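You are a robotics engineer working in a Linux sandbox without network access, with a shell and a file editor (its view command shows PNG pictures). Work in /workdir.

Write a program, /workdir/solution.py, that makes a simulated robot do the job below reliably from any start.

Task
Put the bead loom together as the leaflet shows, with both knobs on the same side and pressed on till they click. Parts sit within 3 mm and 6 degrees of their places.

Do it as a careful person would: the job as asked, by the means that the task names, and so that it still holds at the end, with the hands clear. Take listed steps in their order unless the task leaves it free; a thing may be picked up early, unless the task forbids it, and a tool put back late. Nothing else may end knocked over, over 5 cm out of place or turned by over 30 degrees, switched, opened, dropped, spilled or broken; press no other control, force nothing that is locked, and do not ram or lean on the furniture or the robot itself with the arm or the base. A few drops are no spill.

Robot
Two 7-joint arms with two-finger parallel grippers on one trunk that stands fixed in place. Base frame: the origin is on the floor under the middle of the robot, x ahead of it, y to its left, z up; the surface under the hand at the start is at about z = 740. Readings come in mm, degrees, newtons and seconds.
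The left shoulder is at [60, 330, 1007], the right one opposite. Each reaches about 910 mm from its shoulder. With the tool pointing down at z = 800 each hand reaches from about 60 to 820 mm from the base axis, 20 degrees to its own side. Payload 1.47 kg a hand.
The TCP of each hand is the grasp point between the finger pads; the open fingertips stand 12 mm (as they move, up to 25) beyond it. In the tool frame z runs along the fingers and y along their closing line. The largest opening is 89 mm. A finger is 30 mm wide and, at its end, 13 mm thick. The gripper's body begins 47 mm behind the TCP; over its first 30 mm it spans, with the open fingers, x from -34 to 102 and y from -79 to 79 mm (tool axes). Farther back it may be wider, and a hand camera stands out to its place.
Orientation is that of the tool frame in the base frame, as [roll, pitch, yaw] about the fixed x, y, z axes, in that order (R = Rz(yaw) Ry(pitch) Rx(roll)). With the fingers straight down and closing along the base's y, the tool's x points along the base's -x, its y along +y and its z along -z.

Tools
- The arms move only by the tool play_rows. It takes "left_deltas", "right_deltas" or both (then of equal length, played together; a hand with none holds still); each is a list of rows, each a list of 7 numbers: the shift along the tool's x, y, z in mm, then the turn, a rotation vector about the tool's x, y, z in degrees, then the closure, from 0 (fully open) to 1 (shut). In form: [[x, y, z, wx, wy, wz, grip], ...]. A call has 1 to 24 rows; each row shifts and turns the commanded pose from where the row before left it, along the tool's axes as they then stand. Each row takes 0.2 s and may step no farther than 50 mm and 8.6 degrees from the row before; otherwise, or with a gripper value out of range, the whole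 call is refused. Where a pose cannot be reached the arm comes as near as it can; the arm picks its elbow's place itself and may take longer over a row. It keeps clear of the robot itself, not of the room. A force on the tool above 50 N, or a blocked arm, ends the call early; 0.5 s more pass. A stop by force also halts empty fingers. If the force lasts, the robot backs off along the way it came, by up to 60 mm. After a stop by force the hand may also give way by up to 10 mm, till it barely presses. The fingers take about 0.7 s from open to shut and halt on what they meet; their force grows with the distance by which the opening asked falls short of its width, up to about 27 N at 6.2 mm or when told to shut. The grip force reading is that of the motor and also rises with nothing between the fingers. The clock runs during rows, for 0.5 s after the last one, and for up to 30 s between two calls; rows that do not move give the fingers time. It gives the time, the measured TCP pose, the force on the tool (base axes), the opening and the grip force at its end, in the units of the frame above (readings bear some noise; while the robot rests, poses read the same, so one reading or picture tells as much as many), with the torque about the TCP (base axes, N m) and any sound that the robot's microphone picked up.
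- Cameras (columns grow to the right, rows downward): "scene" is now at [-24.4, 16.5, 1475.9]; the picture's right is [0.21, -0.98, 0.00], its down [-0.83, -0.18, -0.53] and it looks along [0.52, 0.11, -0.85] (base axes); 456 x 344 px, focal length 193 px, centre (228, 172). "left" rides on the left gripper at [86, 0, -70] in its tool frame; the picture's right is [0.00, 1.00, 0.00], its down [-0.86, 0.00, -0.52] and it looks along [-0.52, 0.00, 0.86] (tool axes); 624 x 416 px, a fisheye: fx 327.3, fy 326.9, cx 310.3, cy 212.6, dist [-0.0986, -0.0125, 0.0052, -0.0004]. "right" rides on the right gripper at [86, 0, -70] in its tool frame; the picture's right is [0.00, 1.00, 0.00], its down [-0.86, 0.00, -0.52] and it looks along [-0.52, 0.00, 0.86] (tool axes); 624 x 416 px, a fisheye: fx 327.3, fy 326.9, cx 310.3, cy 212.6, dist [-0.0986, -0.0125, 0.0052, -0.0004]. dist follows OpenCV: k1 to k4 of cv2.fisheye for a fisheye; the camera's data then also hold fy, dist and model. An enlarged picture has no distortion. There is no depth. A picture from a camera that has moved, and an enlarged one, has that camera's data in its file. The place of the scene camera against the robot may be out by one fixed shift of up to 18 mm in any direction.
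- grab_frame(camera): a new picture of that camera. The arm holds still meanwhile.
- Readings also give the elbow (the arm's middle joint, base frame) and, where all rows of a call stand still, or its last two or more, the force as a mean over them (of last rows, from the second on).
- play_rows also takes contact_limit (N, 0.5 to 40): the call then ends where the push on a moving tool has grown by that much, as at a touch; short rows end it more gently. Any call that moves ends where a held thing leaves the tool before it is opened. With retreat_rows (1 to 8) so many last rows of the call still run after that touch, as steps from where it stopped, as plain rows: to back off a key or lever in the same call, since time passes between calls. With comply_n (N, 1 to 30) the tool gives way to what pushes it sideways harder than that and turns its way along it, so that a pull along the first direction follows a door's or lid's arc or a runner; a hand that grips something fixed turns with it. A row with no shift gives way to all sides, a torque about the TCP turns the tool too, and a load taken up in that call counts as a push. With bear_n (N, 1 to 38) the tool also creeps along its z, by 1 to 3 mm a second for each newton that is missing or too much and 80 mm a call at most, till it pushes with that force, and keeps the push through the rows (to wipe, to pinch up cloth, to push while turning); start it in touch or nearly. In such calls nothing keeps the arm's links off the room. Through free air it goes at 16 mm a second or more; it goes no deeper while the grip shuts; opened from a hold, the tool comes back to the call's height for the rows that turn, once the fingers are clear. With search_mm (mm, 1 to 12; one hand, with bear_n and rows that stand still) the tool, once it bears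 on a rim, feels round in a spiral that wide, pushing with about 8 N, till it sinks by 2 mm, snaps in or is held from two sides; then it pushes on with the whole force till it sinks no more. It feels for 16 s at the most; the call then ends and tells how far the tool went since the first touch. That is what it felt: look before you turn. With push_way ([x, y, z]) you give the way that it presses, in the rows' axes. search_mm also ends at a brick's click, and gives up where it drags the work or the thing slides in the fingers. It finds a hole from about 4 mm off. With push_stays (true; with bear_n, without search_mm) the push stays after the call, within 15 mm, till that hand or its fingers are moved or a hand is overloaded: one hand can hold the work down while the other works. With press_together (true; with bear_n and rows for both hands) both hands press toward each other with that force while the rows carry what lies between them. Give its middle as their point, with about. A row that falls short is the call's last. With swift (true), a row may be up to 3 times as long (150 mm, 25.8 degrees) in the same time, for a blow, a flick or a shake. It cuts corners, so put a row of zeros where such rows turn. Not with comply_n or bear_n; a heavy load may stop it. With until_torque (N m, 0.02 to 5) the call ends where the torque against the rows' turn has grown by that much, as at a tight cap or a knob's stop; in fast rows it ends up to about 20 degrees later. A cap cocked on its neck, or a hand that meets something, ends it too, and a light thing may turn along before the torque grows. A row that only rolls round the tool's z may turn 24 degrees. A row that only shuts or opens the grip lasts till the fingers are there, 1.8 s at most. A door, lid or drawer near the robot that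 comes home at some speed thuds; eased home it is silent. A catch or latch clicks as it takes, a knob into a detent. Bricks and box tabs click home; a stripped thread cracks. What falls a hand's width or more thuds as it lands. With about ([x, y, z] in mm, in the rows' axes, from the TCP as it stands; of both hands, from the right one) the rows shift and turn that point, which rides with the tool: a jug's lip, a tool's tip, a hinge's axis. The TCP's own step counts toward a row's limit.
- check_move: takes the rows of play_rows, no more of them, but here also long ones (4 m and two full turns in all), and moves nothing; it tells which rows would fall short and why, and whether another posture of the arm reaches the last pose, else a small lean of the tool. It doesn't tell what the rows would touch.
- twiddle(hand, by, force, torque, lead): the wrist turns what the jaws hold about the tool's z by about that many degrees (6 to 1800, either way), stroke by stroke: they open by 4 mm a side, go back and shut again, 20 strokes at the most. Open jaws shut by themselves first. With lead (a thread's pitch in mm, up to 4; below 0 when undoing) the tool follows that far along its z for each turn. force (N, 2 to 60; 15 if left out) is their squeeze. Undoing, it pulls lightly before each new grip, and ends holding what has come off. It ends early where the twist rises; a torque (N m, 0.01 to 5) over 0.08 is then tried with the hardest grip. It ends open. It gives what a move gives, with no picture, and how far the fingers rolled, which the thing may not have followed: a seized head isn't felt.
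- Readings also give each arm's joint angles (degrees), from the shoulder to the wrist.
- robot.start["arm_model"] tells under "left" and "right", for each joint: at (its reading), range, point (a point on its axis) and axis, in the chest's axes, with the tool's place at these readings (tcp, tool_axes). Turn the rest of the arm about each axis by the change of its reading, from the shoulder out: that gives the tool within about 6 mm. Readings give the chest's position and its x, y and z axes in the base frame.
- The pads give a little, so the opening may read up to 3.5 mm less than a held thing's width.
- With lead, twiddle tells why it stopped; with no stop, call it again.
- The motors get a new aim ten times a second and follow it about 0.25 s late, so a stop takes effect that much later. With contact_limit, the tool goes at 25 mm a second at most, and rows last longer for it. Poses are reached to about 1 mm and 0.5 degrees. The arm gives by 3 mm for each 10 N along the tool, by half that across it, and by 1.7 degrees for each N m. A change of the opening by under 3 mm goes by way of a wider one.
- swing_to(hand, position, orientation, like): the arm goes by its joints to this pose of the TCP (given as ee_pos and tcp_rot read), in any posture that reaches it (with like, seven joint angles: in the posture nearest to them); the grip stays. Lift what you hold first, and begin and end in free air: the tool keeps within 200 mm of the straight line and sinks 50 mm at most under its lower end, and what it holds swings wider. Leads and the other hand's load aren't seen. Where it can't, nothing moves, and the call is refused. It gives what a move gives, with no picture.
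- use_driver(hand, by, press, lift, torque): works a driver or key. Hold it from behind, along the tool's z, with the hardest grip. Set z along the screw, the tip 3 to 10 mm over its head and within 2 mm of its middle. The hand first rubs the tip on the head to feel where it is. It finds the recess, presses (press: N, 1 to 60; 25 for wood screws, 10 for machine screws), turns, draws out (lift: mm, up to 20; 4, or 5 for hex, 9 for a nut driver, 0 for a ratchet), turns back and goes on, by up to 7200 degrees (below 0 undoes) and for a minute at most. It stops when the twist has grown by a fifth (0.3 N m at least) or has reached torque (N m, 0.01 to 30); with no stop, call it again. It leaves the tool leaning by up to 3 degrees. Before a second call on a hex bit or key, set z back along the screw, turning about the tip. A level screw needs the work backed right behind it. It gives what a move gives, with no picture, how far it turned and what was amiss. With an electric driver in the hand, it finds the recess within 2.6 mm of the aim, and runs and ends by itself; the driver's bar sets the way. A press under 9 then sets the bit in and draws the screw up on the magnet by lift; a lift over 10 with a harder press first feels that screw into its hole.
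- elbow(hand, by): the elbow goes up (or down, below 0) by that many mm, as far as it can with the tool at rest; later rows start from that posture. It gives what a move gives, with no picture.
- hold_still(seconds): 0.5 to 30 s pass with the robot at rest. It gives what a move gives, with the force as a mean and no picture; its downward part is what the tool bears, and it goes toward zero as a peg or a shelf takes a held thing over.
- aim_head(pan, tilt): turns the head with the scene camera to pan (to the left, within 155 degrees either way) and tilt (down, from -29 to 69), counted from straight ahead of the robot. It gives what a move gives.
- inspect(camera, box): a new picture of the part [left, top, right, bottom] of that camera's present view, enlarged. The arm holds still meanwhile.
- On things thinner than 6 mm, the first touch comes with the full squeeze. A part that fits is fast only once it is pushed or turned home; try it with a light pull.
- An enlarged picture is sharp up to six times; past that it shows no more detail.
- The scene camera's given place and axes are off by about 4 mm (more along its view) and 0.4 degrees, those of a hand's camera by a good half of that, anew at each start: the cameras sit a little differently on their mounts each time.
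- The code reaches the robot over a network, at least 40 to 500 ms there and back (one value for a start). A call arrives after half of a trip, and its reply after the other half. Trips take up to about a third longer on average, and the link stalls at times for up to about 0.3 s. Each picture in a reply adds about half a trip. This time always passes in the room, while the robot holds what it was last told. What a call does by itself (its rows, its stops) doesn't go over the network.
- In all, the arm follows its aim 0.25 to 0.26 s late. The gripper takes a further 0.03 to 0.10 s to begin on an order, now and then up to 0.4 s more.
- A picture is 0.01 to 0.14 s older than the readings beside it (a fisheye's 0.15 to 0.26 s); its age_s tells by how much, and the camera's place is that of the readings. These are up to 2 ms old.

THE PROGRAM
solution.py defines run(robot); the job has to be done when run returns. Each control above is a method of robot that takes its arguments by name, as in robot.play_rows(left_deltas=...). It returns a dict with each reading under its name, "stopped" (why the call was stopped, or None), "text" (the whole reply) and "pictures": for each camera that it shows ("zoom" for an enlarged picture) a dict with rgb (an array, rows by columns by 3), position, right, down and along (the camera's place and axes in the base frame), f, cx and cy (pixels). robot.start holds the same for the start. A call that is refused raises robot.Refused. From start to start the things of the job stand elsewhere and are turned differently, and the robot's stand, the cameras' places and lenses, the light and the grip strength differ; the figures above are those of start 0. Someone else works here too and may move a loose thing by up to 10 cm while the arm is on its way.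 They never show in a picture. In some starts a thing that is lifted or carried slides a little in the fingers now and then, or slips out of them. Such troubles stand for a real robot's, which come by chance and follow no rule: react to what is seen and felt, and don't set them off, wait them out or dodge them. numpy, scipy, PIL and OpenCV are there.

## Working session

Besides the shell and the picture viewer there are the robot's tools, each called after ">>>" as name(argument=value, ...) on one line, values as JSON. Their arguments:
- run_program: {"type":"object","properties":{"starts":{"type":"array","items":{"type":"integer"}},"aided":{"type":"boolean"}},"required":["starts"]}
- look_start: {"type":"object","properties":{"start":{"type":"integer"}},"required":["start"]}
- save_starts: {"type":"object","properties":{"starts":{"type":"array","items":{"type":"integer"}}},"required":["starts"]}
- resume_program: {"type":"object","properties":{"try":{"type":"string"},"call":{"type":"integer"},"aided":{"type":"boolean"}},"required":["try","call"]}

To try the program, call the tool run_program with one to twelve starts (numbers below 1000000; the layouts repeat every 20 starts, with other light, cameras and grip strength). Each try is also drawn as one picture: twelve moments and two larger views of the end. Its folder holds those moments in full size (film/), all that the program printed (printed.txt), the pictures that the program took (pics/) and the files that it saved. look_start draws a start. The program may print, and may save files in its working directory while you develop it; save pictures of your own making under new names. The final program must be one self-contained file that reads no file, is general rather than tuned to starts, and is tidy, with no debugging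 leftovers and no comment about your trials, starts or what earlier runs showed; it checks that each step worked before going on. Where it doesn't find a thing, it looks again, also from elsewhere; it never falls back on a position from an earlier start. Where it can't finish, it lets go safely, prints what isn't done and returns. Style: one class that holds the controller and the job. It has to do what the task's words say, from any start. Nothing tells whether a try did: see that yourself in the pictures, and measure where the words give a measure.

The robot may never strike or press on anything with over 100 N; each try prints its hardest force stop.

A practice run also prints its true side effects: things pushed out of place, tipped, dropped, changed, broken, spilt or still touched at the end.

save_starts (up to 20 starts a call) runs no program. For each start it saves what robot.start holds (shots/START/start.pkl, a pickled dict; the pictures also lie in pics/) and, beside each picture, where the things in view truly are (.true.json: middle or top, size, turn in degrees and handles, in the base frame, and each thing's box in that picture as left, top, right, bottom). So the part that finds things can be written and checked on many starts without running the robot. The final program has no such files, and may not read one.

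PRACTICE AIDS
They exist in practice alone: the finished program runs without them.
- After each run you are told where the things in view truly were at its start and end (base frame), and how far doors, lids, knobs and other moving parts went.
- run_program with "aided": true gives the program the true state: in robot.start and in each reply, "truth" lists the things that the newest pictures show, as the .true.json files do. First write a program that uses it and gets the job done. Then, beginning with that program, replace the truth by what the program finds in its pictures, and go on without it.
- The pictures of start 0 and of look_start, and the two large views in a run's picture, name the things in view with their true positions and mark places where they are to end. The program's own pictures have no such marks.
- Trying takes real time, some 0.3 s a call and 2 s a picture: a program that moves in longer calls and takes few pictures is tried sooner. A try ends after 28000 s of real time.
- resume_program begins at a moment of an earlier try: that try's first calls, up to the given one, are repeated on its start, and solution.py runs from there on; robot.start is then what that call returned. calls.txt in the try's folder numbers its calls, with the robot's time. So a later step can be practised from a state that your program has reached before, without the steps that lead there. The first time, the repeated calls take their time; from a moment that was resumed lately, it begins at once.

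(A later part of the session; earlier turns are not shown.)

```bash
cd /workdir && cat src/a_head.py src/b_forms.py
```

```text
"""Puts the bead loom together in the leaflet's order: pot, sides, rollers, knobs, combs.

Poses are 4 x 4 matrices in the base frame, in mm and degrees. Each part is found by its
colour and measured by fitting the edges of its known shape to the hand cameras' pictures.
"""
from itertools import islice, permutations, product
from types import SimpleNamespace

import cv2
import numpy as np
from scipy.spatial.transform import Rotation


# Poses

def shift(x=0.0, y=0.0, z=0.0):
    pose = np.eye(4)
    pose[:3, 3] = x, y, z
    return pose


def turn(x=0.0, y=0.0, z=0.0):
    """The turn by a rotation vector in degrees."""
    pose = np.eye(4)
    pose[:3, :3] = cv2.Rodrigues(np.radians([x, y, z]))[0]
    return pose


def motion(step):
    return shift(*step[:3]) @ turn(*step[3:])


def step_of(pose):
    return np.r_[pose[:3, 3], Rotation.from_matrix(pose[:3, :3]).as_rotvec(degrees=True)]


def inv(pose):
    return np.linalg.inv(pose)


def moved(pose, points):
    return points @ pose[:3, :3].T + pose[:3, 3]


def norm(vectors):
    return np.linalg.norm(vectors, axis=-1)


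def unit(vectors):
    return vectors / np.maximum(norm(vectors), 1e-9)[..., None]


def dot(these, those):
    return (these * those).sum(-1, keepdims=True)


def square_to(vectors, axes):
    """The directions at right angles to some unit axes that are nearest to the vectors."""
    return unit(vectors - dot(vectors, axes) * axes)


def wrap(angle):
    return (angle + 180.0) % 360.0 - 180.0


def bearing(vectors):
    return np.degrees(np.arctan2(vectors[..., 1], vectors[..., 0]))


# Shapes

def rectangle(x0, x1, y0, y1):
    return [(x0, y0), (x1, y0), (x1, y1), (x0, y1)]


def circle(radius, count=48):
    angles = np.arange(count) * 2 * np.pi / count
    return radius * np.c_[np.cos(angles), np.sin(angles)]


def mirrored(half):
    return half + [(-x, y) for x, y in reversed(half)]


def solid(outline, span=None, frame=np.eye(4), holes=(), seen=True):
    """An anticlockwise outline, drawn out along z over span, or without span spun round its second axis."""
    loops = [np.array(outline, float)] + [np.array(hole, float)[::-1] for hole in holes]
    filled = loops if span else [np.vstack([loops[0], loops[0][::-1] * (-1, 1)])]
    corner = filled[0].min(0) - 35
    cell = max(0.25, np.ptp(filled[0], axis=0).max() / 700)
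    mask = np.zeros(np.ceil((filled[0].max(0) + 35 - corner) / cell).astype(int)[::-1], np.uint8)
    cv2.fillPoly(mask, [np.round((loop - corner) / cell * 16).astype(np.int32) for loop in filled], 1, shift=4)
    field = (cv2.distanceTransform(1 - mask, cv2.DIST_L2, 5) - cv2.distanceTransform(mask, cv2.DIST_L2, 5)) * cell
    return SimpleNamespace(loops=loops, span=span, frame=frame, back=inv(frame), corner=corner, cell=cell,
                           field=field, seen=seen)


def block(x0, x1, y0, y1, z0, z1, seen=True):
    return solid(rectangle(x0, x1, y0, y1), (z0, z1), seen=seen)


def solid_distance(body, points):
    local = moved(body.back, points)
    flat = local[:, :2] if body.span else np.c_[np.hypot(local[:, 0], local[:, 1]), local[:, 2]]
    index = np.clip((flat - body.corner) / body.cell, 0, np.array(body.field.shape[::-1]) - 1)
    column, row = np.round(index).astype(int).T
    across = body.field[row, column]
    if not body.span:
        return across
    along = np.maximum(body.span[0] - local[:, 2], local[:, 2] - body.span[1])
    return np.hypot(np.maximum(across, 0), np.maximum(along, 0)) + np.minimum(np.maximum(across, along), 0)


def solid_edges(body, spacing):
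    """Samples of the outward edges: point, tangent and the normals of the two faces that meet there."""
    samples = []

    def line(start, end, first, second):
        length = norm(end - start)
        count = max(1, round(length / spacing))
        for share in (np.arange(count) + 0.75) / (count + 0.5):
            samples.append([start + share * (end - start), (end - start) / length, first, second])

    up = np.array([0.0, 0.0, 1.0])
    rays = np.c_[circle(1.0), np.zeros(48)]
    flanks = unit(rays + np.roll(rays, 1, 0))
    for number, loop in enumerate(body.loops):
        ways = unit(np.roll(loop, -1, 0) - loop)
        outs = np.c_[ways[:, 1], -ways[:, 0]]
        for here, there, way, out, before in zip(loop, np.roll(loop, -1, 0), ways, outs, np.roll(outs, 1, 0)):
            convex = before @ way < -1e-6
            if body.span:
                low, high = body.span
                line(np.r_[here, high], np.r_[there, high], np.r_[out, 0], up)
                if number == 0:
                    line(np.r_[here, low], np.r_[there, low], np.r_[out, 0], -up)
                if convex:
                    line(np.r_[here, low], np.r_[here, high], np.r_[out, 0], np.r_[before, 0])
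            elif here[0] > 0:
                for ray, flank, following in zip(rays, flanks, np.roll(flanks, -1, 0)):
                    start = here[0] * ray + here[1] * up
                    if convex:
                        samples.append([start, np.cross(up, ray), out[0] * ray + out[1] * up,
                                        before[0] * ray + before[1] * up])
                    if out[0] > 0.8 and norm(there - here) > 2:
                        line(start, there[0] * ray + there[1] * up, out[0] * flank + out[1] * up,
                             out[0] * following + out[1] * up)
    samples = np.array(samples) @ body.frame[:3, :3].T
    samples[:, 0] += body.frame[:3, 3]
    return samples


def shape(bodies, spacing, **traits):
    """A thing's form, made of solids, with sample points on its edges, within it and just around it."""
    edges = [solid_edges(body, spacing) for body in bodies]
    points = np.vstack(edges)[:, 0]
    low, high = points.min(0), points.max(0)
    form = SimpleNamespace(bodies=bodies, points=points, low=low, high=high, middle=(low + high) / 2,
                           radius=norm(high - low) / 2, pieces=[samples[:, 0] for samples in edges],
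                           edges=np.vstack([samples for samples, body in zip(edges, bodies) if body.seen]), **traits)
    cloud = np.random.default_rng(0).uniform(low - 8, high + 8, (6000, 3))
    depth = distance(form, np.eye(4), cloud)
    form.core = cloud[(depth < -1.5) & (depth > -9)][:70]
    form.halo = cloud[(depth > 3) & (depth < 8)][:90]
    return form


def distance(form, pose, points, within=30.0):
    """Signed distances of points from a form; those beyond `within` read as that."""
    local = (points - pose[:3, 3]) @ pose[:3, :3]
    near = np.flatnonzero(((local > form.low - within) & (local < form.high + within)).all(1))
    result = np.full(len(points), within)
    for body in form.bodies if len(near) else ():
        result[near] = np.minimum(result[near], solid_distance(body, local[near]))
    return result


def gap(these, those, within=30.0):
    """The least distance between two lists of (form, pose)."""
    least = within
    for (form, pose), (other, place) in product(these, those):
        if norm(moved(pose, form.middle) - moved(place, other.middle)) < form.radius + other.radius + least:
            least = min(distance(form, pose, moved(place, other.points), max(least, 1.0)).min(),
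                        distance(other, place, moved(pose, form.points), max(least, 1.0)).min(), least)
    return least


def lowest(form, pose):
    return (form.points @ pose[2, :3]).min() + pose[2, 3]


DOWN = turn(y=180)
STAND = turn(x=90)
ACROSS = turn(z=90) @ STAND
SIGN = {"left": 1, "right": -1}
OTHER = {"left": "right", "right": "left"}
SHOULDERS = {hand: np.array([60.0, 330 * side, 1007]) for hand, side in SIGN.items()}
EASY = (-20, -22, 0, 130, 0, 72, -20)
WIDEST = 89.0
SLACK = 13.0
LENS = shift(86, 0, -70) @ turn(y=-31.2)
RESTING = (8, 8, 0.02, 0.02, 0.02, 8)
GRAZING = (0.1, 8, 0.5, 0.02, 0.02, 8)
FREE = (4, 4, 4, 6, 6, 6)
SNUG = (1, 1, 0.5, 0.5, 0.5, 0.5)
COUNTS = {"leaflet": 1, "cup": 1, "board": 1, "pot": 1, "side": 2, "knob": 2, "comb": 2, "roller": 2, "stand": 2}
HOOKING = {"comb": (8, 6), "roller": (19.5, 8)}
PARTS = ("pot", "side", "roller", "knob", "comb")
STATIONS = [[(470, 330, 270), (470, 120, 90)], [(380, 300, 180), (600, 200, 180)], [(520, 480, 90), (330, 80, 200)]]

POCKETS = [rectangle(x - 18.35, x + 18.35, y - 6.4, y + 6.4) for x, y in product((-75.1, 75.1), (-38, 38))]
SIDE_HALF = [(57.5, 0), (57.5, -8.3), (58.7, -9.5), (91.3, -9.5), (92.5, -8.3), (92.5, 0), (136, 0), (136, 49),
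             (127.3, 49), (125.2, 46), (125.2, 31.8), (113.7, 31.8), (113.7, 46), (104, 64), (98.2, 64),
             (96.9, 62.5), (96.9, 52), (83.7, 52), (83.7, 62.5), (82.1, 64), (74, 64), (56, 20)]
ROLLER_HALF = [(0, -46.5), (4, -46.5), (5, -45.5), (5, -31.3), (10.2, -31.3), (11, -30.5), (11, -1.2), (10, -1.2),
               (10, 1.2), (11, 1.2), (11, 30.5), (10.2, 31.3), (5, 31.3), (5, 56), (3.6, 58.5), (0, 58.5)]
KNOB_HALF = [(0, 14), (5.2, 14), (5.2, 1), (6.2, 0), (13.5, 0), (16, 2.5), (16, 15.5), (13.5, 18), (0, 18)]
UPRIGHT = np.eye(4)

# sure: the share of a thing's edges that close pictures must bear out; stances: the ways it can lie, with the height
# of what it lies on; twins: poses with nearly the same outline.
FORMS = {
    "leaflet": shape([solid([(-97, 0), (97, 0), (0, 265)], (-210, 210), ACROSS)], 8.0,
                     colours=["paper"], sure=0.3, stances=[(UPRIGHT, 0)], twins=[]),
    "cup": shape([solid([(0, 0), (30, 0), (44, 100), (0, 100)])], 12.0,
                 colours=["orange"], sure=0, stances=[(UPRIGHT, 0)], twins=[]),
    "board": shape([solid(rectangle(-140, 140, -54, 54), (0, 14), holes=[circle(24.8)] + POCKETS)], 3.0,
                   colours=["wood", "pale"], sure=0.68, stances=[(UPRIGHT, 0)], twins=[]),
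    "pot": shape([solid([(0, 0), (22.5, 0), (24, 1.5), (24, 33), (23, 34), (0, 34)]),
                  solid([(0, 33), (20.5, 33), (20.5, 34.1), (0, 34.1)])], 4.0,
                 colours=["green"], sure=0.55, stances=[(UPRIGHT, 0), (STAND, 0)], twins=[]),
    "side": shape([solid(mirrored(SIDE_HALF), (-6, 6), STAND)], 2.5,
                  colours=["yellow"], sure=0.65, stances=[(UPRIGHT, 1), (STAND, 0)], twins=[]),
    "roller": shape([solid(ROLLER_HALF, None, turn(y=90))], 4.0,
                    colours=["wood"], sure=0.5, stances=[(UPRIGHT, 10), (UPRIGHT, 0)], twins=[DOWN, shift(12) @ DOWN]),
    "knob": shape([solid(KNOB_HALF)], 3.0,
                  colours=["red"], sure=0.35, stances=[(UPRIGHT, 0), (STAND, 0)], twins=[shift(z=18) @ DOWN]),
    "comb": shape([solid(mirrored([(31.5, 0), (31.5, 8), (48, 8), (48, 24)]), (-6, 6), STAND),
                   block(-29, 29, -3, 3, 24, 29, seen=False)], 2.0,
                  colours=["blue"], sure=0.55, stances=[(UPRIGHT, 0), (STAND, 0)], twins=[]),
    "stand": shape([block(-55, 55, -53, 53, 0, 6), block(-49, -33, -53, 53, 6, 24), block(33, 49, -53, 53, 6, 24)],
                   4.0, colours=["pale", "wood"], sure=0, stances=[(UPRIGHT, 0)], twins=[turn(z=90)]),
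}
# The leaflet has the floor's colour, so it is known by the foot of its front against the table.
FORMS["leaflet"].core = np.array([(x, 0.37 * z - 97, z) for x in range(-200, 201, 40) for z in (5, 12, 25, 60)])
FORMS["leaflet"].halo = np.array([(x, y, 0) for x in range(-200, 201, 80) for y in (-104, -115, -140)]
                                 + [(x * end, -88, 8) for x in range(216, 260, 4) for end in (-1, 1)])
# The cup's lid is white, so it is known by its foot.
FORMS["cup"].core = FORMS["cup"].core[FORMS["cup"].core[:, 2] < 40]
FINGER = shape([solid(mirrored([(16, -42), (16, -2.3), (13.7, 0)]), (-13, 0), STAND),
                solid([(0, -97), (41, -97), (41, -56), (14, -40), (0, -40)], (-15, 15), ACROSS)], 4.0)
PALM = shape([solid(mirrored([(37, -152), (37, -110), (27, -43)]), (-53, 53), STAND),
              solid([(30, -135), (111, -88), (99, -63), (75, -76), (30, -110)], (-13, 13), STAND),
              block(-57, -30, -15, 15, -118, -81), solid(circle(50, 8), (-300, -152))], 8.0)


def fingertip(opening):
    """How far the fingertips stand beyond the TCP."""
    return np.sqrt(55 ** 2 - (opening / 2 - 9) ** 2) - 29.7


def gripper(tool, opening):
    finger = shift(0, opening / 2, fingertip(opening))
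    return [(FINGER, tool @ finger), (FINGER, tool @ turn(z=180) @ finger), (PALM, tool)]


def corners_of(*openings):
    """The outermost points of the gripper at some openings, in the tool's frame."""
    points = np.vstack([moved(pose, form.points) for opening in openings for form, pose in gripper(UPRIGHT, opening)])
    return points[np.unique((points @ np.random.default_rng(0).normal(size=(3, 300))).argmax(0))]


def looks_flat(tool):
    """Whether the hand's camera looks too flatly over the table to tell how far away a small thing lies."""
    return (tool @ LENS)[2, 2] > -0.55


def yaw_of(tools):
    """How far tools are turned about the vertical from DOWN."""
    return np.degrees(np.arctan2(-tools[..., 1, 0] - tools[..., 0, 1], tools[..., 1, 1] - tools[..., 0, 0]))


def lean_of(tool):
    return step_of(turn(z=-yaw_of(tool)) @ tool @ DOWN)[3:]


def posture(hand, tools):
    """The arm at some tool poses, with its elbow up: points along it, its span and the angles of its wrist."""
    shoulder, axis = SHOULDERS[hand], tools[..., :3, 2]
    knuckle = tools[..., :3, 3] - 247 * axis
    forearm = knuckle - shoulder
    for _ in range(4):
        offset = square_to(forearm, axis)
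        wrist = knuckle - 76 * offset
        span, ahead = norm(wrist - shoulder)[..., None], unit(wrist - shoulder)
        over = square_to(UPRIGHT[2, :3], ahead)
        dip = np.arccos(np.clip((span ** 2 + 351 ** 2 - 298 ** 2) / (2 * 351 * span), -1, 1))
        forearm = np.cos(dip + 0.22) * ahead - np.sin(dip + 0.22) * over
    elbow = wrist - 351 * (np.cos(dip) * ahead - np.sin(dip) * over)
    twist = np.arccos(np.clip(dot(square_to(axis, forearm), square_to(-over, forearm)), -1, 1))
    bend = np.arccos(np.clip(dot(forearm, axis), -1, 1))
    roll = -SIGN[hand] * np.arctan2(-dot(offset, tools[..., :3, 1]), dot(offset, tools[..., :3, 0]))
    points = [elbow, wrist - 200 * forearm, wrist - 100 * forearm, wrist] + [knuckle + z * axis for z in (0, 80, 160)]
    return SimpleNamespace(points=np.stack(points, -2), span=span[..., 0], heading=bearing(wrist - shoulder),
                           twist=np.degrees(twist[..., 0]), bend=np.degrees(bend[..., 0]), roll=np.degrees(roll[..., 0]))


def strain(hand, tools):
    """A rough measure of how awkward tool poses are for an arm: 0 is easy, 10 is out of reach."""
    arm = posture(hand, tools)
    return (np.interp(arm.span, (170, 250, 330, 520, 610, 632, 645), (10, 2, 0, 0, 1.5, 3, 10))
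            + np.interp(arm.twist, (60, 110, 160), (0, 1, 3)) + np.interp(np.abs(arm.roll), (60, 140, 180), (0, 0.5, 2.5))
            + np.interp(arm.bend, (0, 15, 35, 150, 175), (2, 1.2, 0, 0, 5))
            + np.interp(arm.points[..., 4, 0], (-20, 60, 160), (10, 2, 0))
            + np.interp(norm(arm.points[..., 4, :] - SHOULDERS[OTHER[hand]]), (140, 200, 280), (10, 2, 0))
            + np.interp(tools[..., 2, 2], (-1, -0.6, -0.3, 0.1), (0, 0.8, 2.5, 10)))


def jostle(hand, tools, others):
    """How much a hand's arm at some tool poses is in the way of the other arm at others, on the scale of strain."""
    radii = np.array([65, 60, 55, 55, 55, 50, 35])
    apart = norm(posture(hand, tools).points[..., None, :] - posture(OTHER[hand], others).points[..., None, :, :])
    return np.interp((apart - radii[:, None] - radii).min((-1, -2)), (-20, 20, 100), (10, 2, 0))


def way_in(slot, end):
    """The offsets from its home by which a part comes up to its slot.

    Rollers and combs fit closely between the loose sides, so one end goes in first and eases its side outwards.
    """
    if slot.kind not in HOOKING:
        return [shift(z=slot.depth + 6), shift(z=slot.depth + 2)]
    height, lean = HOOKING[slot.kind]
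    stops = [(-2.5, slot.depth + 8, lean), (-2.5, slot.depth + 4, lean), (-2.5, height, lean), (2, height, lean),
             (2, height, lean), (2, height - 3.5, 0), (0, height - 4, 0)]
    return [shift(x * end, 0, z) @ turn(y=tilt * end) for x, z, tilt in stops]


def grips_of(form, pinches):
    """Ways to hold a part: the tool in the part's frame, the width between the pads, and a cost.

    A pinch is a frame whose y is the closing line, a width, and a test for the (x, z) where both pads can bear.
    """
    tools, widths, costs = [], [], []
    patch = np.array([(x, 0, z) for x in np.arange(-60.0, 61, 1.5) for z in np.arange(-60.0, 61, 1.5)])
    for frame, width, bears in pinches:
        face = patch[bears(patch[:, 0], patch[:, 2])]
        for angle, depth, aside in product(range(0, 360, 15), (3, 6.5, 10, 14, 20, 27), (-10, -5, 0, 5, 10)):
            pad = turn(y=angle) @ shift(aside, 0, depth)
            x, _, z = moved(inv(pad), face).T
            under = (np.abs(x) < 15) & (z < -1) & (z > -40)
            if under.sum() > 4:
                spread = min(np.hypot(x[under].std(), z[under].std()), 14)
                lever = abs(moved(inv(frame), form.middle)[0] - face[under, 0].mean())
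                cost = (lever + 25) / (4 * spread + 1) + 4 / min(1 - z[under].mean(), 15) + abs(x[under].mean()) / 20
                tools += [frame @ pad @ shift(z=-fingertip(width)) @ turn(z=flip) for flip in (0, 180)]
                widths += [width] * 2
                costs += [cost] * 2
    return SimpleNamespace(tools=np.array(tools), widths=np.array(widths), costs=np.array(costs) - min(costs))


def face_test(form, frame):
    return lambda x, z: distance(form, inv(frame), np.c_[x, 0 * x, z]) < 0


def equip(kind, symmetries, pinches):
    FORMS[kind].symmetries, FORMS[kind].grips = np.array(symmetries), grips_of(FORMS[kind], pinches)


SPINS = range(0, 360, 15)
equip("pot", [turn(z=angle) for angle in SPINS], [(shift(z=17), 48, lambda x, z: (x == 0) & (abs(z) < 16))])
equip("knob", [turn(z=angle) for angle in SPINS], [(shift(z=9.5), 32, lambda x, z: (x == 0) & (abs(z) < 7))])
equip("roller", [turn(x=angle) for angle in SPINS], [(UPRIGHT, 22, lambda x, z: (z == 0) & (abs(x) < 30))])
equip("side", [UPRIGHT, turn(z=180)],
      [(frame, 12, face_test(FORMS["side"], frame)) for frame in (shift(0, 0, 10), shift(66, 0, 28), shift(100, 0, 35))]
      + [(shift(0, 0, 10) @ STAND, 20, lambda x, z: (abs(x) < 55) & (abs(z) < 6))])
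equip("comb", [UPRIGHT, turn(z=180)],
      [(frame, 12, face_test(FORMS["comb"], frame)) for frame in (shift(0, 0, 14), shift(32, 0, 16))]
      + [(shift(40, 0, 16) @ STAND, 16, lambda x, z: (abs(x) < 8) & (abs(z) < 6))])
```

```bash
cd /workdir && cat src/g_job.py
```

```text
    # Handling

    def withdraw(self, hand):
        """Lets go and draws the fingers out backwards."""
        self.held[hand] = None
        if self.asked[hand] == 0:
            self.set_opening(hand, min(self.width(hand) + SLACK, WIDEST))
        self.glide(hand, self.standoff(hand, self.aim[hand]), 9.0)

    def approach(self, hand, tool):
        """Brings a hand up behind a tool pose, and tells whether there was a way."""
        if not (arrived := self.travel(hand, self.standoff(hand, tool), [tool])):
            self.shunned.append((hand, tool))
        return arrived

    def sight(self, hand, part, leeway):
        """Measures a part that a hand is about to grip, and tells how far it is from where it was thought to be."""
        before, giver = part.pose, self.holder(part)
        views = [self.shoot(side, part) for side in (hand, giver) if side]
        play = FREE if giver else GRAZING if looks_flat(self.tool(hand)) else RESTING
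        if not self.measure(part, views, play) and not giver:
            self.forget(part)
            raise RuntimeError(f"the {part.kind} is not where it was")
        change = step_of(inv(before) @ part.pose)
        if norm(change[:3]) > leeway or norm(change[3:]) > 12:
            raise RuntimeError(f"the {part.kind} lies otherwise than it seemed")

    def grasp(self, hand, part, tool, width):
        """Closes a hand on a part, looking before and after it lowers the fingers round it. Gives the true grip."""
        grip = inv(part.pose) @ tool
        self.set_opening(hand, width + SLACK)
        if looks_flat(tool) and not part.slot and not self.holder(part):
            if self.look_at(hand, moved(part.pose, part.form.middle), 200, yaw_of(tool)):
                self.sight(hand, part, 9)
        if not self.approach(hand, part.pose @ grip):
            raise RuntimeError(f"there is no way to the {part.kind}")
        self.sight(hand, part, 9)
        self.glide(hand, part.pose @ grip @ shift(z=-38))
        if self.glide(hand, part.pose @ grip, 3.0, contact_limit=5):
            self.shunned.append((hand, tool))
            raise RuntimeError(f"the fingers met something at the {part.kind}")
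        self.sight(hand, part, 4)
        self.swing(hand, part.pose @ grip)
        self.set_opening(hand, 0)
        if abs(self.width(hand) - width + 0.7) > 3:
            self.shunned.append((hand, tool))
            raise RuntimeError(f"the fingers did not close squarely on the {part.kind}")
        x, _, z, _, pitch, _ = step_of(inv(part.pose @ grip) @ self.tool(hand))
        return grip @ motion((x, 0, z, 0, pitch, 0))

    def take(self, hand, part, tool, width):
        grip, giver = self.grasp(hand, part, tool, width), self.holder(part)
        if giver:
            self.withdraw(giver)
        part.in_tool = part.gripped = inv(grip)
        part.width, self.held[hand] = width, part

    def lift(self, hand):
        part, rise = self.held[hand], 12.0
        while rise < 60 and self.clearance([(part.form, shift(z=rise) @ part.pose)], self.obstacles()) < 10:
            rise += 6
        self.glide(hand, shift(z=rise) @ self.aim[hand], 6.0)
        self.check_hold(hand)

    def holds(self, hand):
        return self.width(hand) > self.held[hand].width - 4

    def fit_held(self, hand, views):
        """Fits the held part where it was gripped, or, if that is clearly better, where it may have slid to.

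        One view tells little of a slide along its line of sight; two views are searched far and wide.
        """
        part, tool = self.held[hand], self.tool(hand)
        form, frame, known = part.form, tool @ shift(z=12) @ turn(y=-45), self.others_than(part)
        firm = fit(views, [(form, tool @ part.gripped)], (0.4, 0.2, 0.08, 0.1, 0.1, 0.1), known, (2, 1, 0.6), frame)
        play = (6, 0.4, 6, 0.4, 10, 0.4) if views[1:] else (3, 0.3, 1, 0.3, 4, 0.3)
        slid = fit(views, [(form, part.pose)], play, known, frame=frame)
        if views[1:]:
            noise, axes = np.array([5, 0.3, 8, 0.5, 20, 0.5]), tool[:3, :3]
            poses = scattered(form, np.tile(part.pose, (600, 1, 1)), axes, 1.5 * noise, self.random)
            pose, _ = search(views, [evidence(view, form, []) for view in views], form, poses, axes, noise, self.random)
            far = fit(views, [(form, pose)], play, known, frame=frame)
            slid = far if far.share > slid.share + 0.1 and support(far) > support(slid) else slid
        firm.anchor, slid.anchor = part.gripped, inv(tool) @ slid.pose
        return slid if slid.share > firm.share + 0.12 else firm

    def side_view(self, hand, part):
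        """A view by a hand of the part that the other one holds, from where it is if it has something in its grip."""
        if self.asked[hand] == 0:
            return [self.shoot(hand, part)]
        self.set_opening(hand, WIDEST)
        across = self.tool(OTHER[hand])[:3, 1]
        across = across * np.sign(across @ (SHOULDERS[hand] - part.pose[:3, 3]))
        middle = moved(part.pose, part.form.middle)
        views = [self.shoot(hand, part)] if self.look_at(hand, middle, 290, bearing(across) + 180, -58) else []
        self.park(hand)
        return views

    def check_hold(self, hand, doubted=False):
        """Measures how the held part lies in the fingers. If that is in doubt, the other hand's camera looks too."""
        part = self.held[hand]
        if not self.holds(hand):
            raise RuntimeError(f"the {part.kind} slipped out")
        views = [self.shoot(hand, part)]
        best = self.fit_held(hand, views)
        slide = norm(moved(best.pose, part.form.points) - moved(part.pose, part.form.points)).max()
        if doubted or best.share < 0.6 or slide > 3:
            best = self.fit_held(hand, views + self.side_view(OTHER[hand], part))
        if best.share > 0.35:
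            self.relocate(part, best.pose)
            part.gripped = best.anchor

    def carry(self, hand, goal, then=()):
        self.park(OTHER[hand])
        if not self.travel(hand, goal, then):
            self.shunned.append((hand, goal))
            raise RuntimeError(f"there is no way to carry the {self.held[hand].kind}")

    def lay_down(self, hand, plan):
        """Sets the held part on the table."""
        part, tool = self.held[hand], plan.tools[-1]
        pose = tool @ part.in_tool
        self.carry(hand, shift(z=20) @ tool, [tool])
        self.check_hold(hand)
        self.glide(hand, shift(z=-2) @ pose @ inv(part.in_tool), 2.0, contact_limit=3)
        self.withdraw(hand)
        part.pose = pose

    def put_away(self, hand):
        """Sets the held part down on the bare table just as it is held."""
        part = self.held[hand]
        self.park(OTHER[hand])
        for spot in self.open_spots(part, 6):
            rise = self.table + 20 - min(lowest(*shape) for shape in self.load(hand, self.tool(hand)))
            if self.travel(hand, shift(*(spot - part.pose[:3, 3])[:2], rise) @ self.tool(hand)):
                break
        self.glide(hand, shift(z=self.table - lowest(part.form, part.pose)) @ self.aim[hand], 4.0, contact_limit=4)
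        self.withdraw(hand)
        self.forget(part)

    def hand_over(self, hand, plan):
        part = self.held[hand]
        self.carry(hand, plan.meeting @ plan.grip)
        self.check_hold(hand)
        self.take(OTHER[hand], part, part.pose @ plan.second.tools[0], plan.second.width)
        self.check_hold(OTHER[hand])

    def seating(self, hand, slot):
        """Which of its symmetries the held part is best set into a slot with."""
        part = self.held[hand]
        if not (plan := self.direct_plan(part, slot)):
            raise RuntimeError(f"the {part.kind} cannot be set in as it is held")
        return inv(self.slot_pose(slot)) @ plan.tools[0] @ part.in_tool

    def tool_over(self, hand, slot, symmetry, offset):
        """The tool's pose with the held part off its home by a motion in the slot's frame."""
        return self.slot_pose(slot) @ offset @ symmetry @ inv(self.held[hand].in_tool)

    def height_over(self, hand, slot):
        return (inv(self.slot_pose(slot)) @ self.held[hand].pose)[2, 3]

    def back_out(self, hand, slot):
        rise = slot.depth + 10 - self.height_over(hand, slot)
        self.glide(hand, shift(*rise * self.slot_pose(slot)[:3, 2]) @ self.aim[hand], 4.0)

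    def locate_board(self, views):
        if not self.measure_loom(views):
            self.forget(self.board)
            raise RuntimeError("the board is not where it was")

    def place(self, hand, slot):
        """Carries the held part to its slot and sets it in, trying again a little aside where it does not go."""
        part, symmetry = self.held[hand], self.seating(hand, slot)
        hover, home = (self.tool_over(hand, slot, symmetry, shift(z=height)) for height in (slot.depth + 14, 0))
        self.carry(hand, hover, [home])
        if slot.host:
            self.check_hold(hand, True)
            self.steady(OTHER[hand], slot, self.load(hand, hover) + gripper(home, part.width + SLACK))
        for attempt, (x, y) in enumerate(((0, 0), (0, 0), (0, 0), (1.2, 0), (-1.2, 0), (0, 1.2), (0, -1.2))):
            self.check_hold(hand, attempt in (1, 4))
            if not slot.host:
                self.locate_board([self.shoot(hand)])
            home = self.tool_over(hand, slot, symmetry, UPRIGHT)
            if norm(step_of(inv(self.aim[hand]) @ home)[3:]) > 6:
                raise RuntimeError(f"the {part.kind} turned in the fingers")
            way = [self.tool_over(hand, slot, symmetry, shift(x, y) @ step) for step in way_in(slot, (-1) ** attempt)]
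            self.glide(hand, way[0], 5.0)
            self.swing(hand, way[1])
            caught = self.play(hand, self.spaced(hand, way[2:], 1.5, 1.5), contact_limit=6)
            if not caught and (self.press if slot.host else self.insert)(hand, slot):
                return self.let_go(hand, slot)
            if self.holds(hand):
                self.back_out(hand, slot)
                self.glide(hand, self.tool_over(hand, slot, symmetry, shift(z=slot.depth + 12)))
        self.shunned.append((hand, home))
        raise RuntimeError(f"the {part.kind} does not go in")

    def towards_home(self, hand, slot, height):
        """The hand's aim moved along a slot's axis till the held part is at a height."""
        return shift(*(height - self.height_over(hand, slot)) * self.slot_pose(slot)[:3, 2]) @ self.aim[hand]

    def insert(self, hand, slot):
        """Lowers the held part gently into its slot, wiggling it where it catches, and tells whether it got home."""
        for _ in range(4):
            before = self.height_over(hand, slot)
            self.glide(hand, self.towards_home(hand, slot, -2), 1.5, contact_limit=3)
            if self.height_over(hand, slot) < 1.5 or not self.holds(hand):
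                break
            self.wiggle(hand, slot, 3)
            if self.height_over(hand, slot) > before - 3:
                break
        return self.holds(hand) and self.height_over(hand, slot) < 2.8

    def wiggle(self, hand, slot, force):
        """Moves the held part round in a small spiral while it bears lightly on its slot."""
        axes, start = self.slot_pose(slot)[:3, :3], self.aim[hand]
        angles = np.arange(1, 24) * 1.1
        spiral = np.linspace(0.7, 2.2, 23)[:, None] * np.c_[np.cos(angles), np.sin(angles), 0 * angles]
        self.play(hand, [shift(*axes @ point) @ start for point in spiral] + [start], bear_n=force,
                  push_way=(-axes[:, 2] @ start[:3, :3]).tolist())
        self.aim[hand] = self.tool(hand)

    def press(self, hand, slot):
        """Pushes the held knob on to its pin till it clicks, and tells whether it did."""
        way, self.clicked = self.slot_pose(slot)[:3, 2], False
        self.glide(hand, self.towards_home(hand, slot, 1), 1.5, contact_limit=5)
        for _ in range(20):
            push = np.array(self.reading[hand + "_wrist_force"]) @ way
            if self.clicked or push > 12 or self.height_over(hand, slot) < -8 or not self.holds(hand):
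                break
            self.play(hand, [shift(*-1.2 * way) @ self.aim[hand]])
        if not self.clicked and self.holds(hand):
            self.wiggle(hand, slot, 10)
        return self.clicked

    def steady(self, hand, slot, busy):
        """Grips the side that a roller will be pushed against, near that roller, so that the loom stays put."""
        pin = self.slot_pose(slot.host) @ shift(-38)
        side = min(self.all_of("side"), key=lambda side: norm(side.pose[:3, 3] - pin[:3, 3]))
        for _ in range(5):
            stage = self.stage(side.form, side.form.grips, side.pose, self.obstacles(side) + busy)
            stage.costs += norm(stage.tools[..., :3, 3] - pin[:3, 3]) / 40
            stage.costs += jostle(hand, stage.tools, self.tool(OTHER[hand]))
            if not (plan := next(self.plans(side.form, side.form.grips, [stage], self.only(hand)), None)):
                break
            self.set_opening(hand, plan.width + SLACK)
            if self.approach(hand, plan.tools[0]):
                self.grasp(hand, side, plan.tools[0], plan.width)
                return self.locate_board([self.shoot(hand)])
        self.shunned.append((OTHER[hand], self.tool(OTHER[hand])))
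        raise RuntimeError("the loom cannot be steadied")

    def let_go(self, hand, slot):
        """Leaves the held part in its slot and looks whether it stays there."""
        part = self.held[hand]
        self.withdraw(hand)
        self.fill(slot, part)
        slot.clicked = self.clicked
        if slot.host:
            self.withdraw(OTHER[hand])
            self.park(OTHER[hand])
        views = [self.shoot(hand, part), self.shoot(hand)]
        self.in_doubt = not (self.measure_loom(views) and self.seated(slot, views) > 0.5 and self.open_slots())

    def fill(self, slot, part):
        part.slot, slot.part, part.pose = slot, part, self.slot_pose(slot)

    def seated(self, slot, views):
        """The share of edges that bear out a part in a slot; 0 if one that stands out of it fits better."""
        home, raised = (fit(views, [(FORMS[slot.kind], self.slot_pose(slot) @ shift(z=height))], SNUG,
                            self.others_than(slot.part), (1.5, 1, 0.6)) for height in (0, 7))
        return home.share * (home.share > raised.share - 0.15) if home.count > 25 else 0.55

    def check_loom(self):
        """Looks at the loom from several sides and notes which parts are in their places. A knob must have clicked."""
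        if not self.all_of("board"):
            self.seek()
        views = self.look_round(moved(self.board.pose, np.array([0, 0, 30])), 280, self.board)
        self.locate_board(views)
        for slot in self.slots:
            if slot.part and self.seated(slot, views) < 0.45:
                print(f"a {slot.kind} is not in its place")
                self.forget(slot.part)
            elif not slot.part and slot.kind in self.missing() and (slot.clicked or not slot.host):
                if self.seated(slot, views) > 0.62:
                    self.fill(slot, self.add(slot.kind, UPRIGHT))
        self.in_doubt = False

    # The job

    def add_slots(self, kind, depth, poses, hosts=(None, None)):
        slots = [SimpleNamespace(kind=kind, depth=depth, local=pose, host=host, part=None, clicked=False)
                 for pose, host in zip(poses, hosts)]
        self.slots += slots
        return slots

    def lay_out(self):
        """Lists the parts' places on the board in the leaflet's order, and the knobs' on their rollers."""
        self.add_slots("pot", 10, [shift(z=4)])
        self.add_slots("side", 9.5, [shift(0, 38 * way, 14) for way in (1, -1)])
        rollers = self.add_slots("roller", 22, [shift(119.5 * way, 0, 50.8) @ turn(z=90) for way in (1, -1)])
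        self.add_slots("knob", 13, [shift(46) @ turn(y=90)] * 2, rollers)
        self.add_slots("comb", 20, [shift(90.3 * way, 0, 58) @ turn(z=90) for way in (1, -1)])

    def choose_knob_side(self):
        """Turns the rollers' places so that the long pins point to the side where the knobs go on more easily."""
        costs = []
        for _ in range(2):
            costs.append(sum(self.pairing([slot for slot in self.slots if slot.kind == kind])[1] * weight
                             for kind, weight in (("knob", 1), ("roller", 0.5))))
            self.reverse_rollers()
        if costs[1] < costs[0]:
            self.reverse_rollers()

    def reverse_rollers(self):
        for slot in self.slots:
            if slot.kind == "roller":
                slot.local = slot.local @ turn(z=180)

    def open_slots(self):
        return [slot for slot in self.slots if not slot.part]

    def advance(self, slot):
        """Takes the next step towards filling a slot."""
        if set(self.missing()) & {"board", slot.kind}:
            self.seek()
        if held := [hand for hand, part in self.held.items() if part and part.kind != slot.kind]:
            return self.put_away(held[0])
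        part = next(filter(None, self.held.values()), None) or self.choose_part(slot)
        if not (plan := self.best_plan(part, slot)):
            self.shunned = self.shunned[1:]
            self.put_away(hand) if (hand := self.holder(part)) else self.forget(part)
            raise RuntimeError(f"there is no way to bring the {part.kind} to its place")
        if not self.holder(part):
            self.park(OTHER[plan.hand])
            if self.is_twisted(plan.hand):
                self.park(plan.hand)
            self.take(plan.hand, part, plan.tools[0], plan.width)
            if norm(part.pose[:3, 3] - self.slot_pose(slot)[:3, 3]) < slot.depth:
                self.back_out(plan.hand, slot)
            self.lift(plan.hand)
        elif plan.rest is not None:
            self.lay_down(plan.hand, plan)
        elif plan.meeting is not None:
            self.hand_over(plan.hand, plan)
        else:
            self.place(plan.hand, slot)

    def choose_part(self, slot):
        """The loose part that suits a slot best."""
        if all(part.slot for part in self.all_of(slot.kind)):
            self.in_doubt = True
            raise RuntimeError(f"no loose {slot.kind} is to be seen")
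        if slot.kind == "roller" and not any(roller.slot for roller in self.all_of("roller")):
            self.choose_knob_side()
        return self.pairing([other for other in self.open_slots() if other.kind == slot.kind])[0][0]

    def recover(self):
        """After a setback: notes what has slipped out, and draws the empty hands clear."""
        loom = [(slot.part.form, slot.part.pose) for slot in self.slots if slot.part]
        for hand, part in self.held.items():
            shapes = self.load(hand, self.tool(hand))
            self.in_doubt |= gap(shapes, loom + [(self.board.form, self.board.pose)]) < 20
            if part and not self.holds(hand):
                self.forget(part)
                self.held[hand] = None
            if not self.held[hand] and self.clearance(shapes, self.surroundings(hand)) < 25:
                self.withdraw(hand)

    def assemble(self):
        """Fills the slots in their order and looks the loom over, for as long as that leads somewhere."""
        fewest, steps = len(self.slots), 0
        while (self.open_slots() or self.in_doubt) and steps < 20:
            try:
                self.check_loom() if self.in_doubt else self.advance(self.open_slots()[0])
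            except (RuntimeError, self.robot.Refused) as trouble:
                print(trouble)
                self.recover()
            steps += 1
            if len(self.open_slots()) < fewest:
                fewest, steps = len(self.open_slots()), 0

    def prepare(self):
        """Finds the things of the job and measures them."""
        for hand in SIGN:
            self.glide(hand, shift(z=max(self.table + 330 - self.aim[hand][2, 3], 1)) @ self.aim[hand], 30.0)
        views = self.survey()
        if not self.all_of("board"):
            raise RuntimeError("the board is not to be seen")
        self.board = self.all_of("board")[0]
        self.add_stands()
        if not (self.calibrate() or self.calibrate()):
            raise RuntimeError("the board cannot be measured")
        self.remount(views)
        for thing in self.things:
            if thing.kind in PARTS:
                self.measure(thing, views)

    def clear_hands(self):
        for hand in SIGN:
            try:
                if self.held[hand]:
                    self.put_away(hand)
                self.park(hand)
            except (RuntimeError, self.robot.Refused) as trouble:
                print(trouble)

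    def build(self):
        self.lay_out()
        try:
            self.prepare()
            self.assemble()
        except (RuntimeError, self.robot.Refused) as trouble:
            print(trouble)
        self.clear_hands()
        if self.open_slots():
            print("Not done: still to be put in are", ", ".join(slot.kind for slot in self.open_slots()))
        else:
            print("All parts are in" + (", but the last look at them failed" if self.in_doubt else ""))


def run(robot):
    LoomBuilder(robot).build()
```

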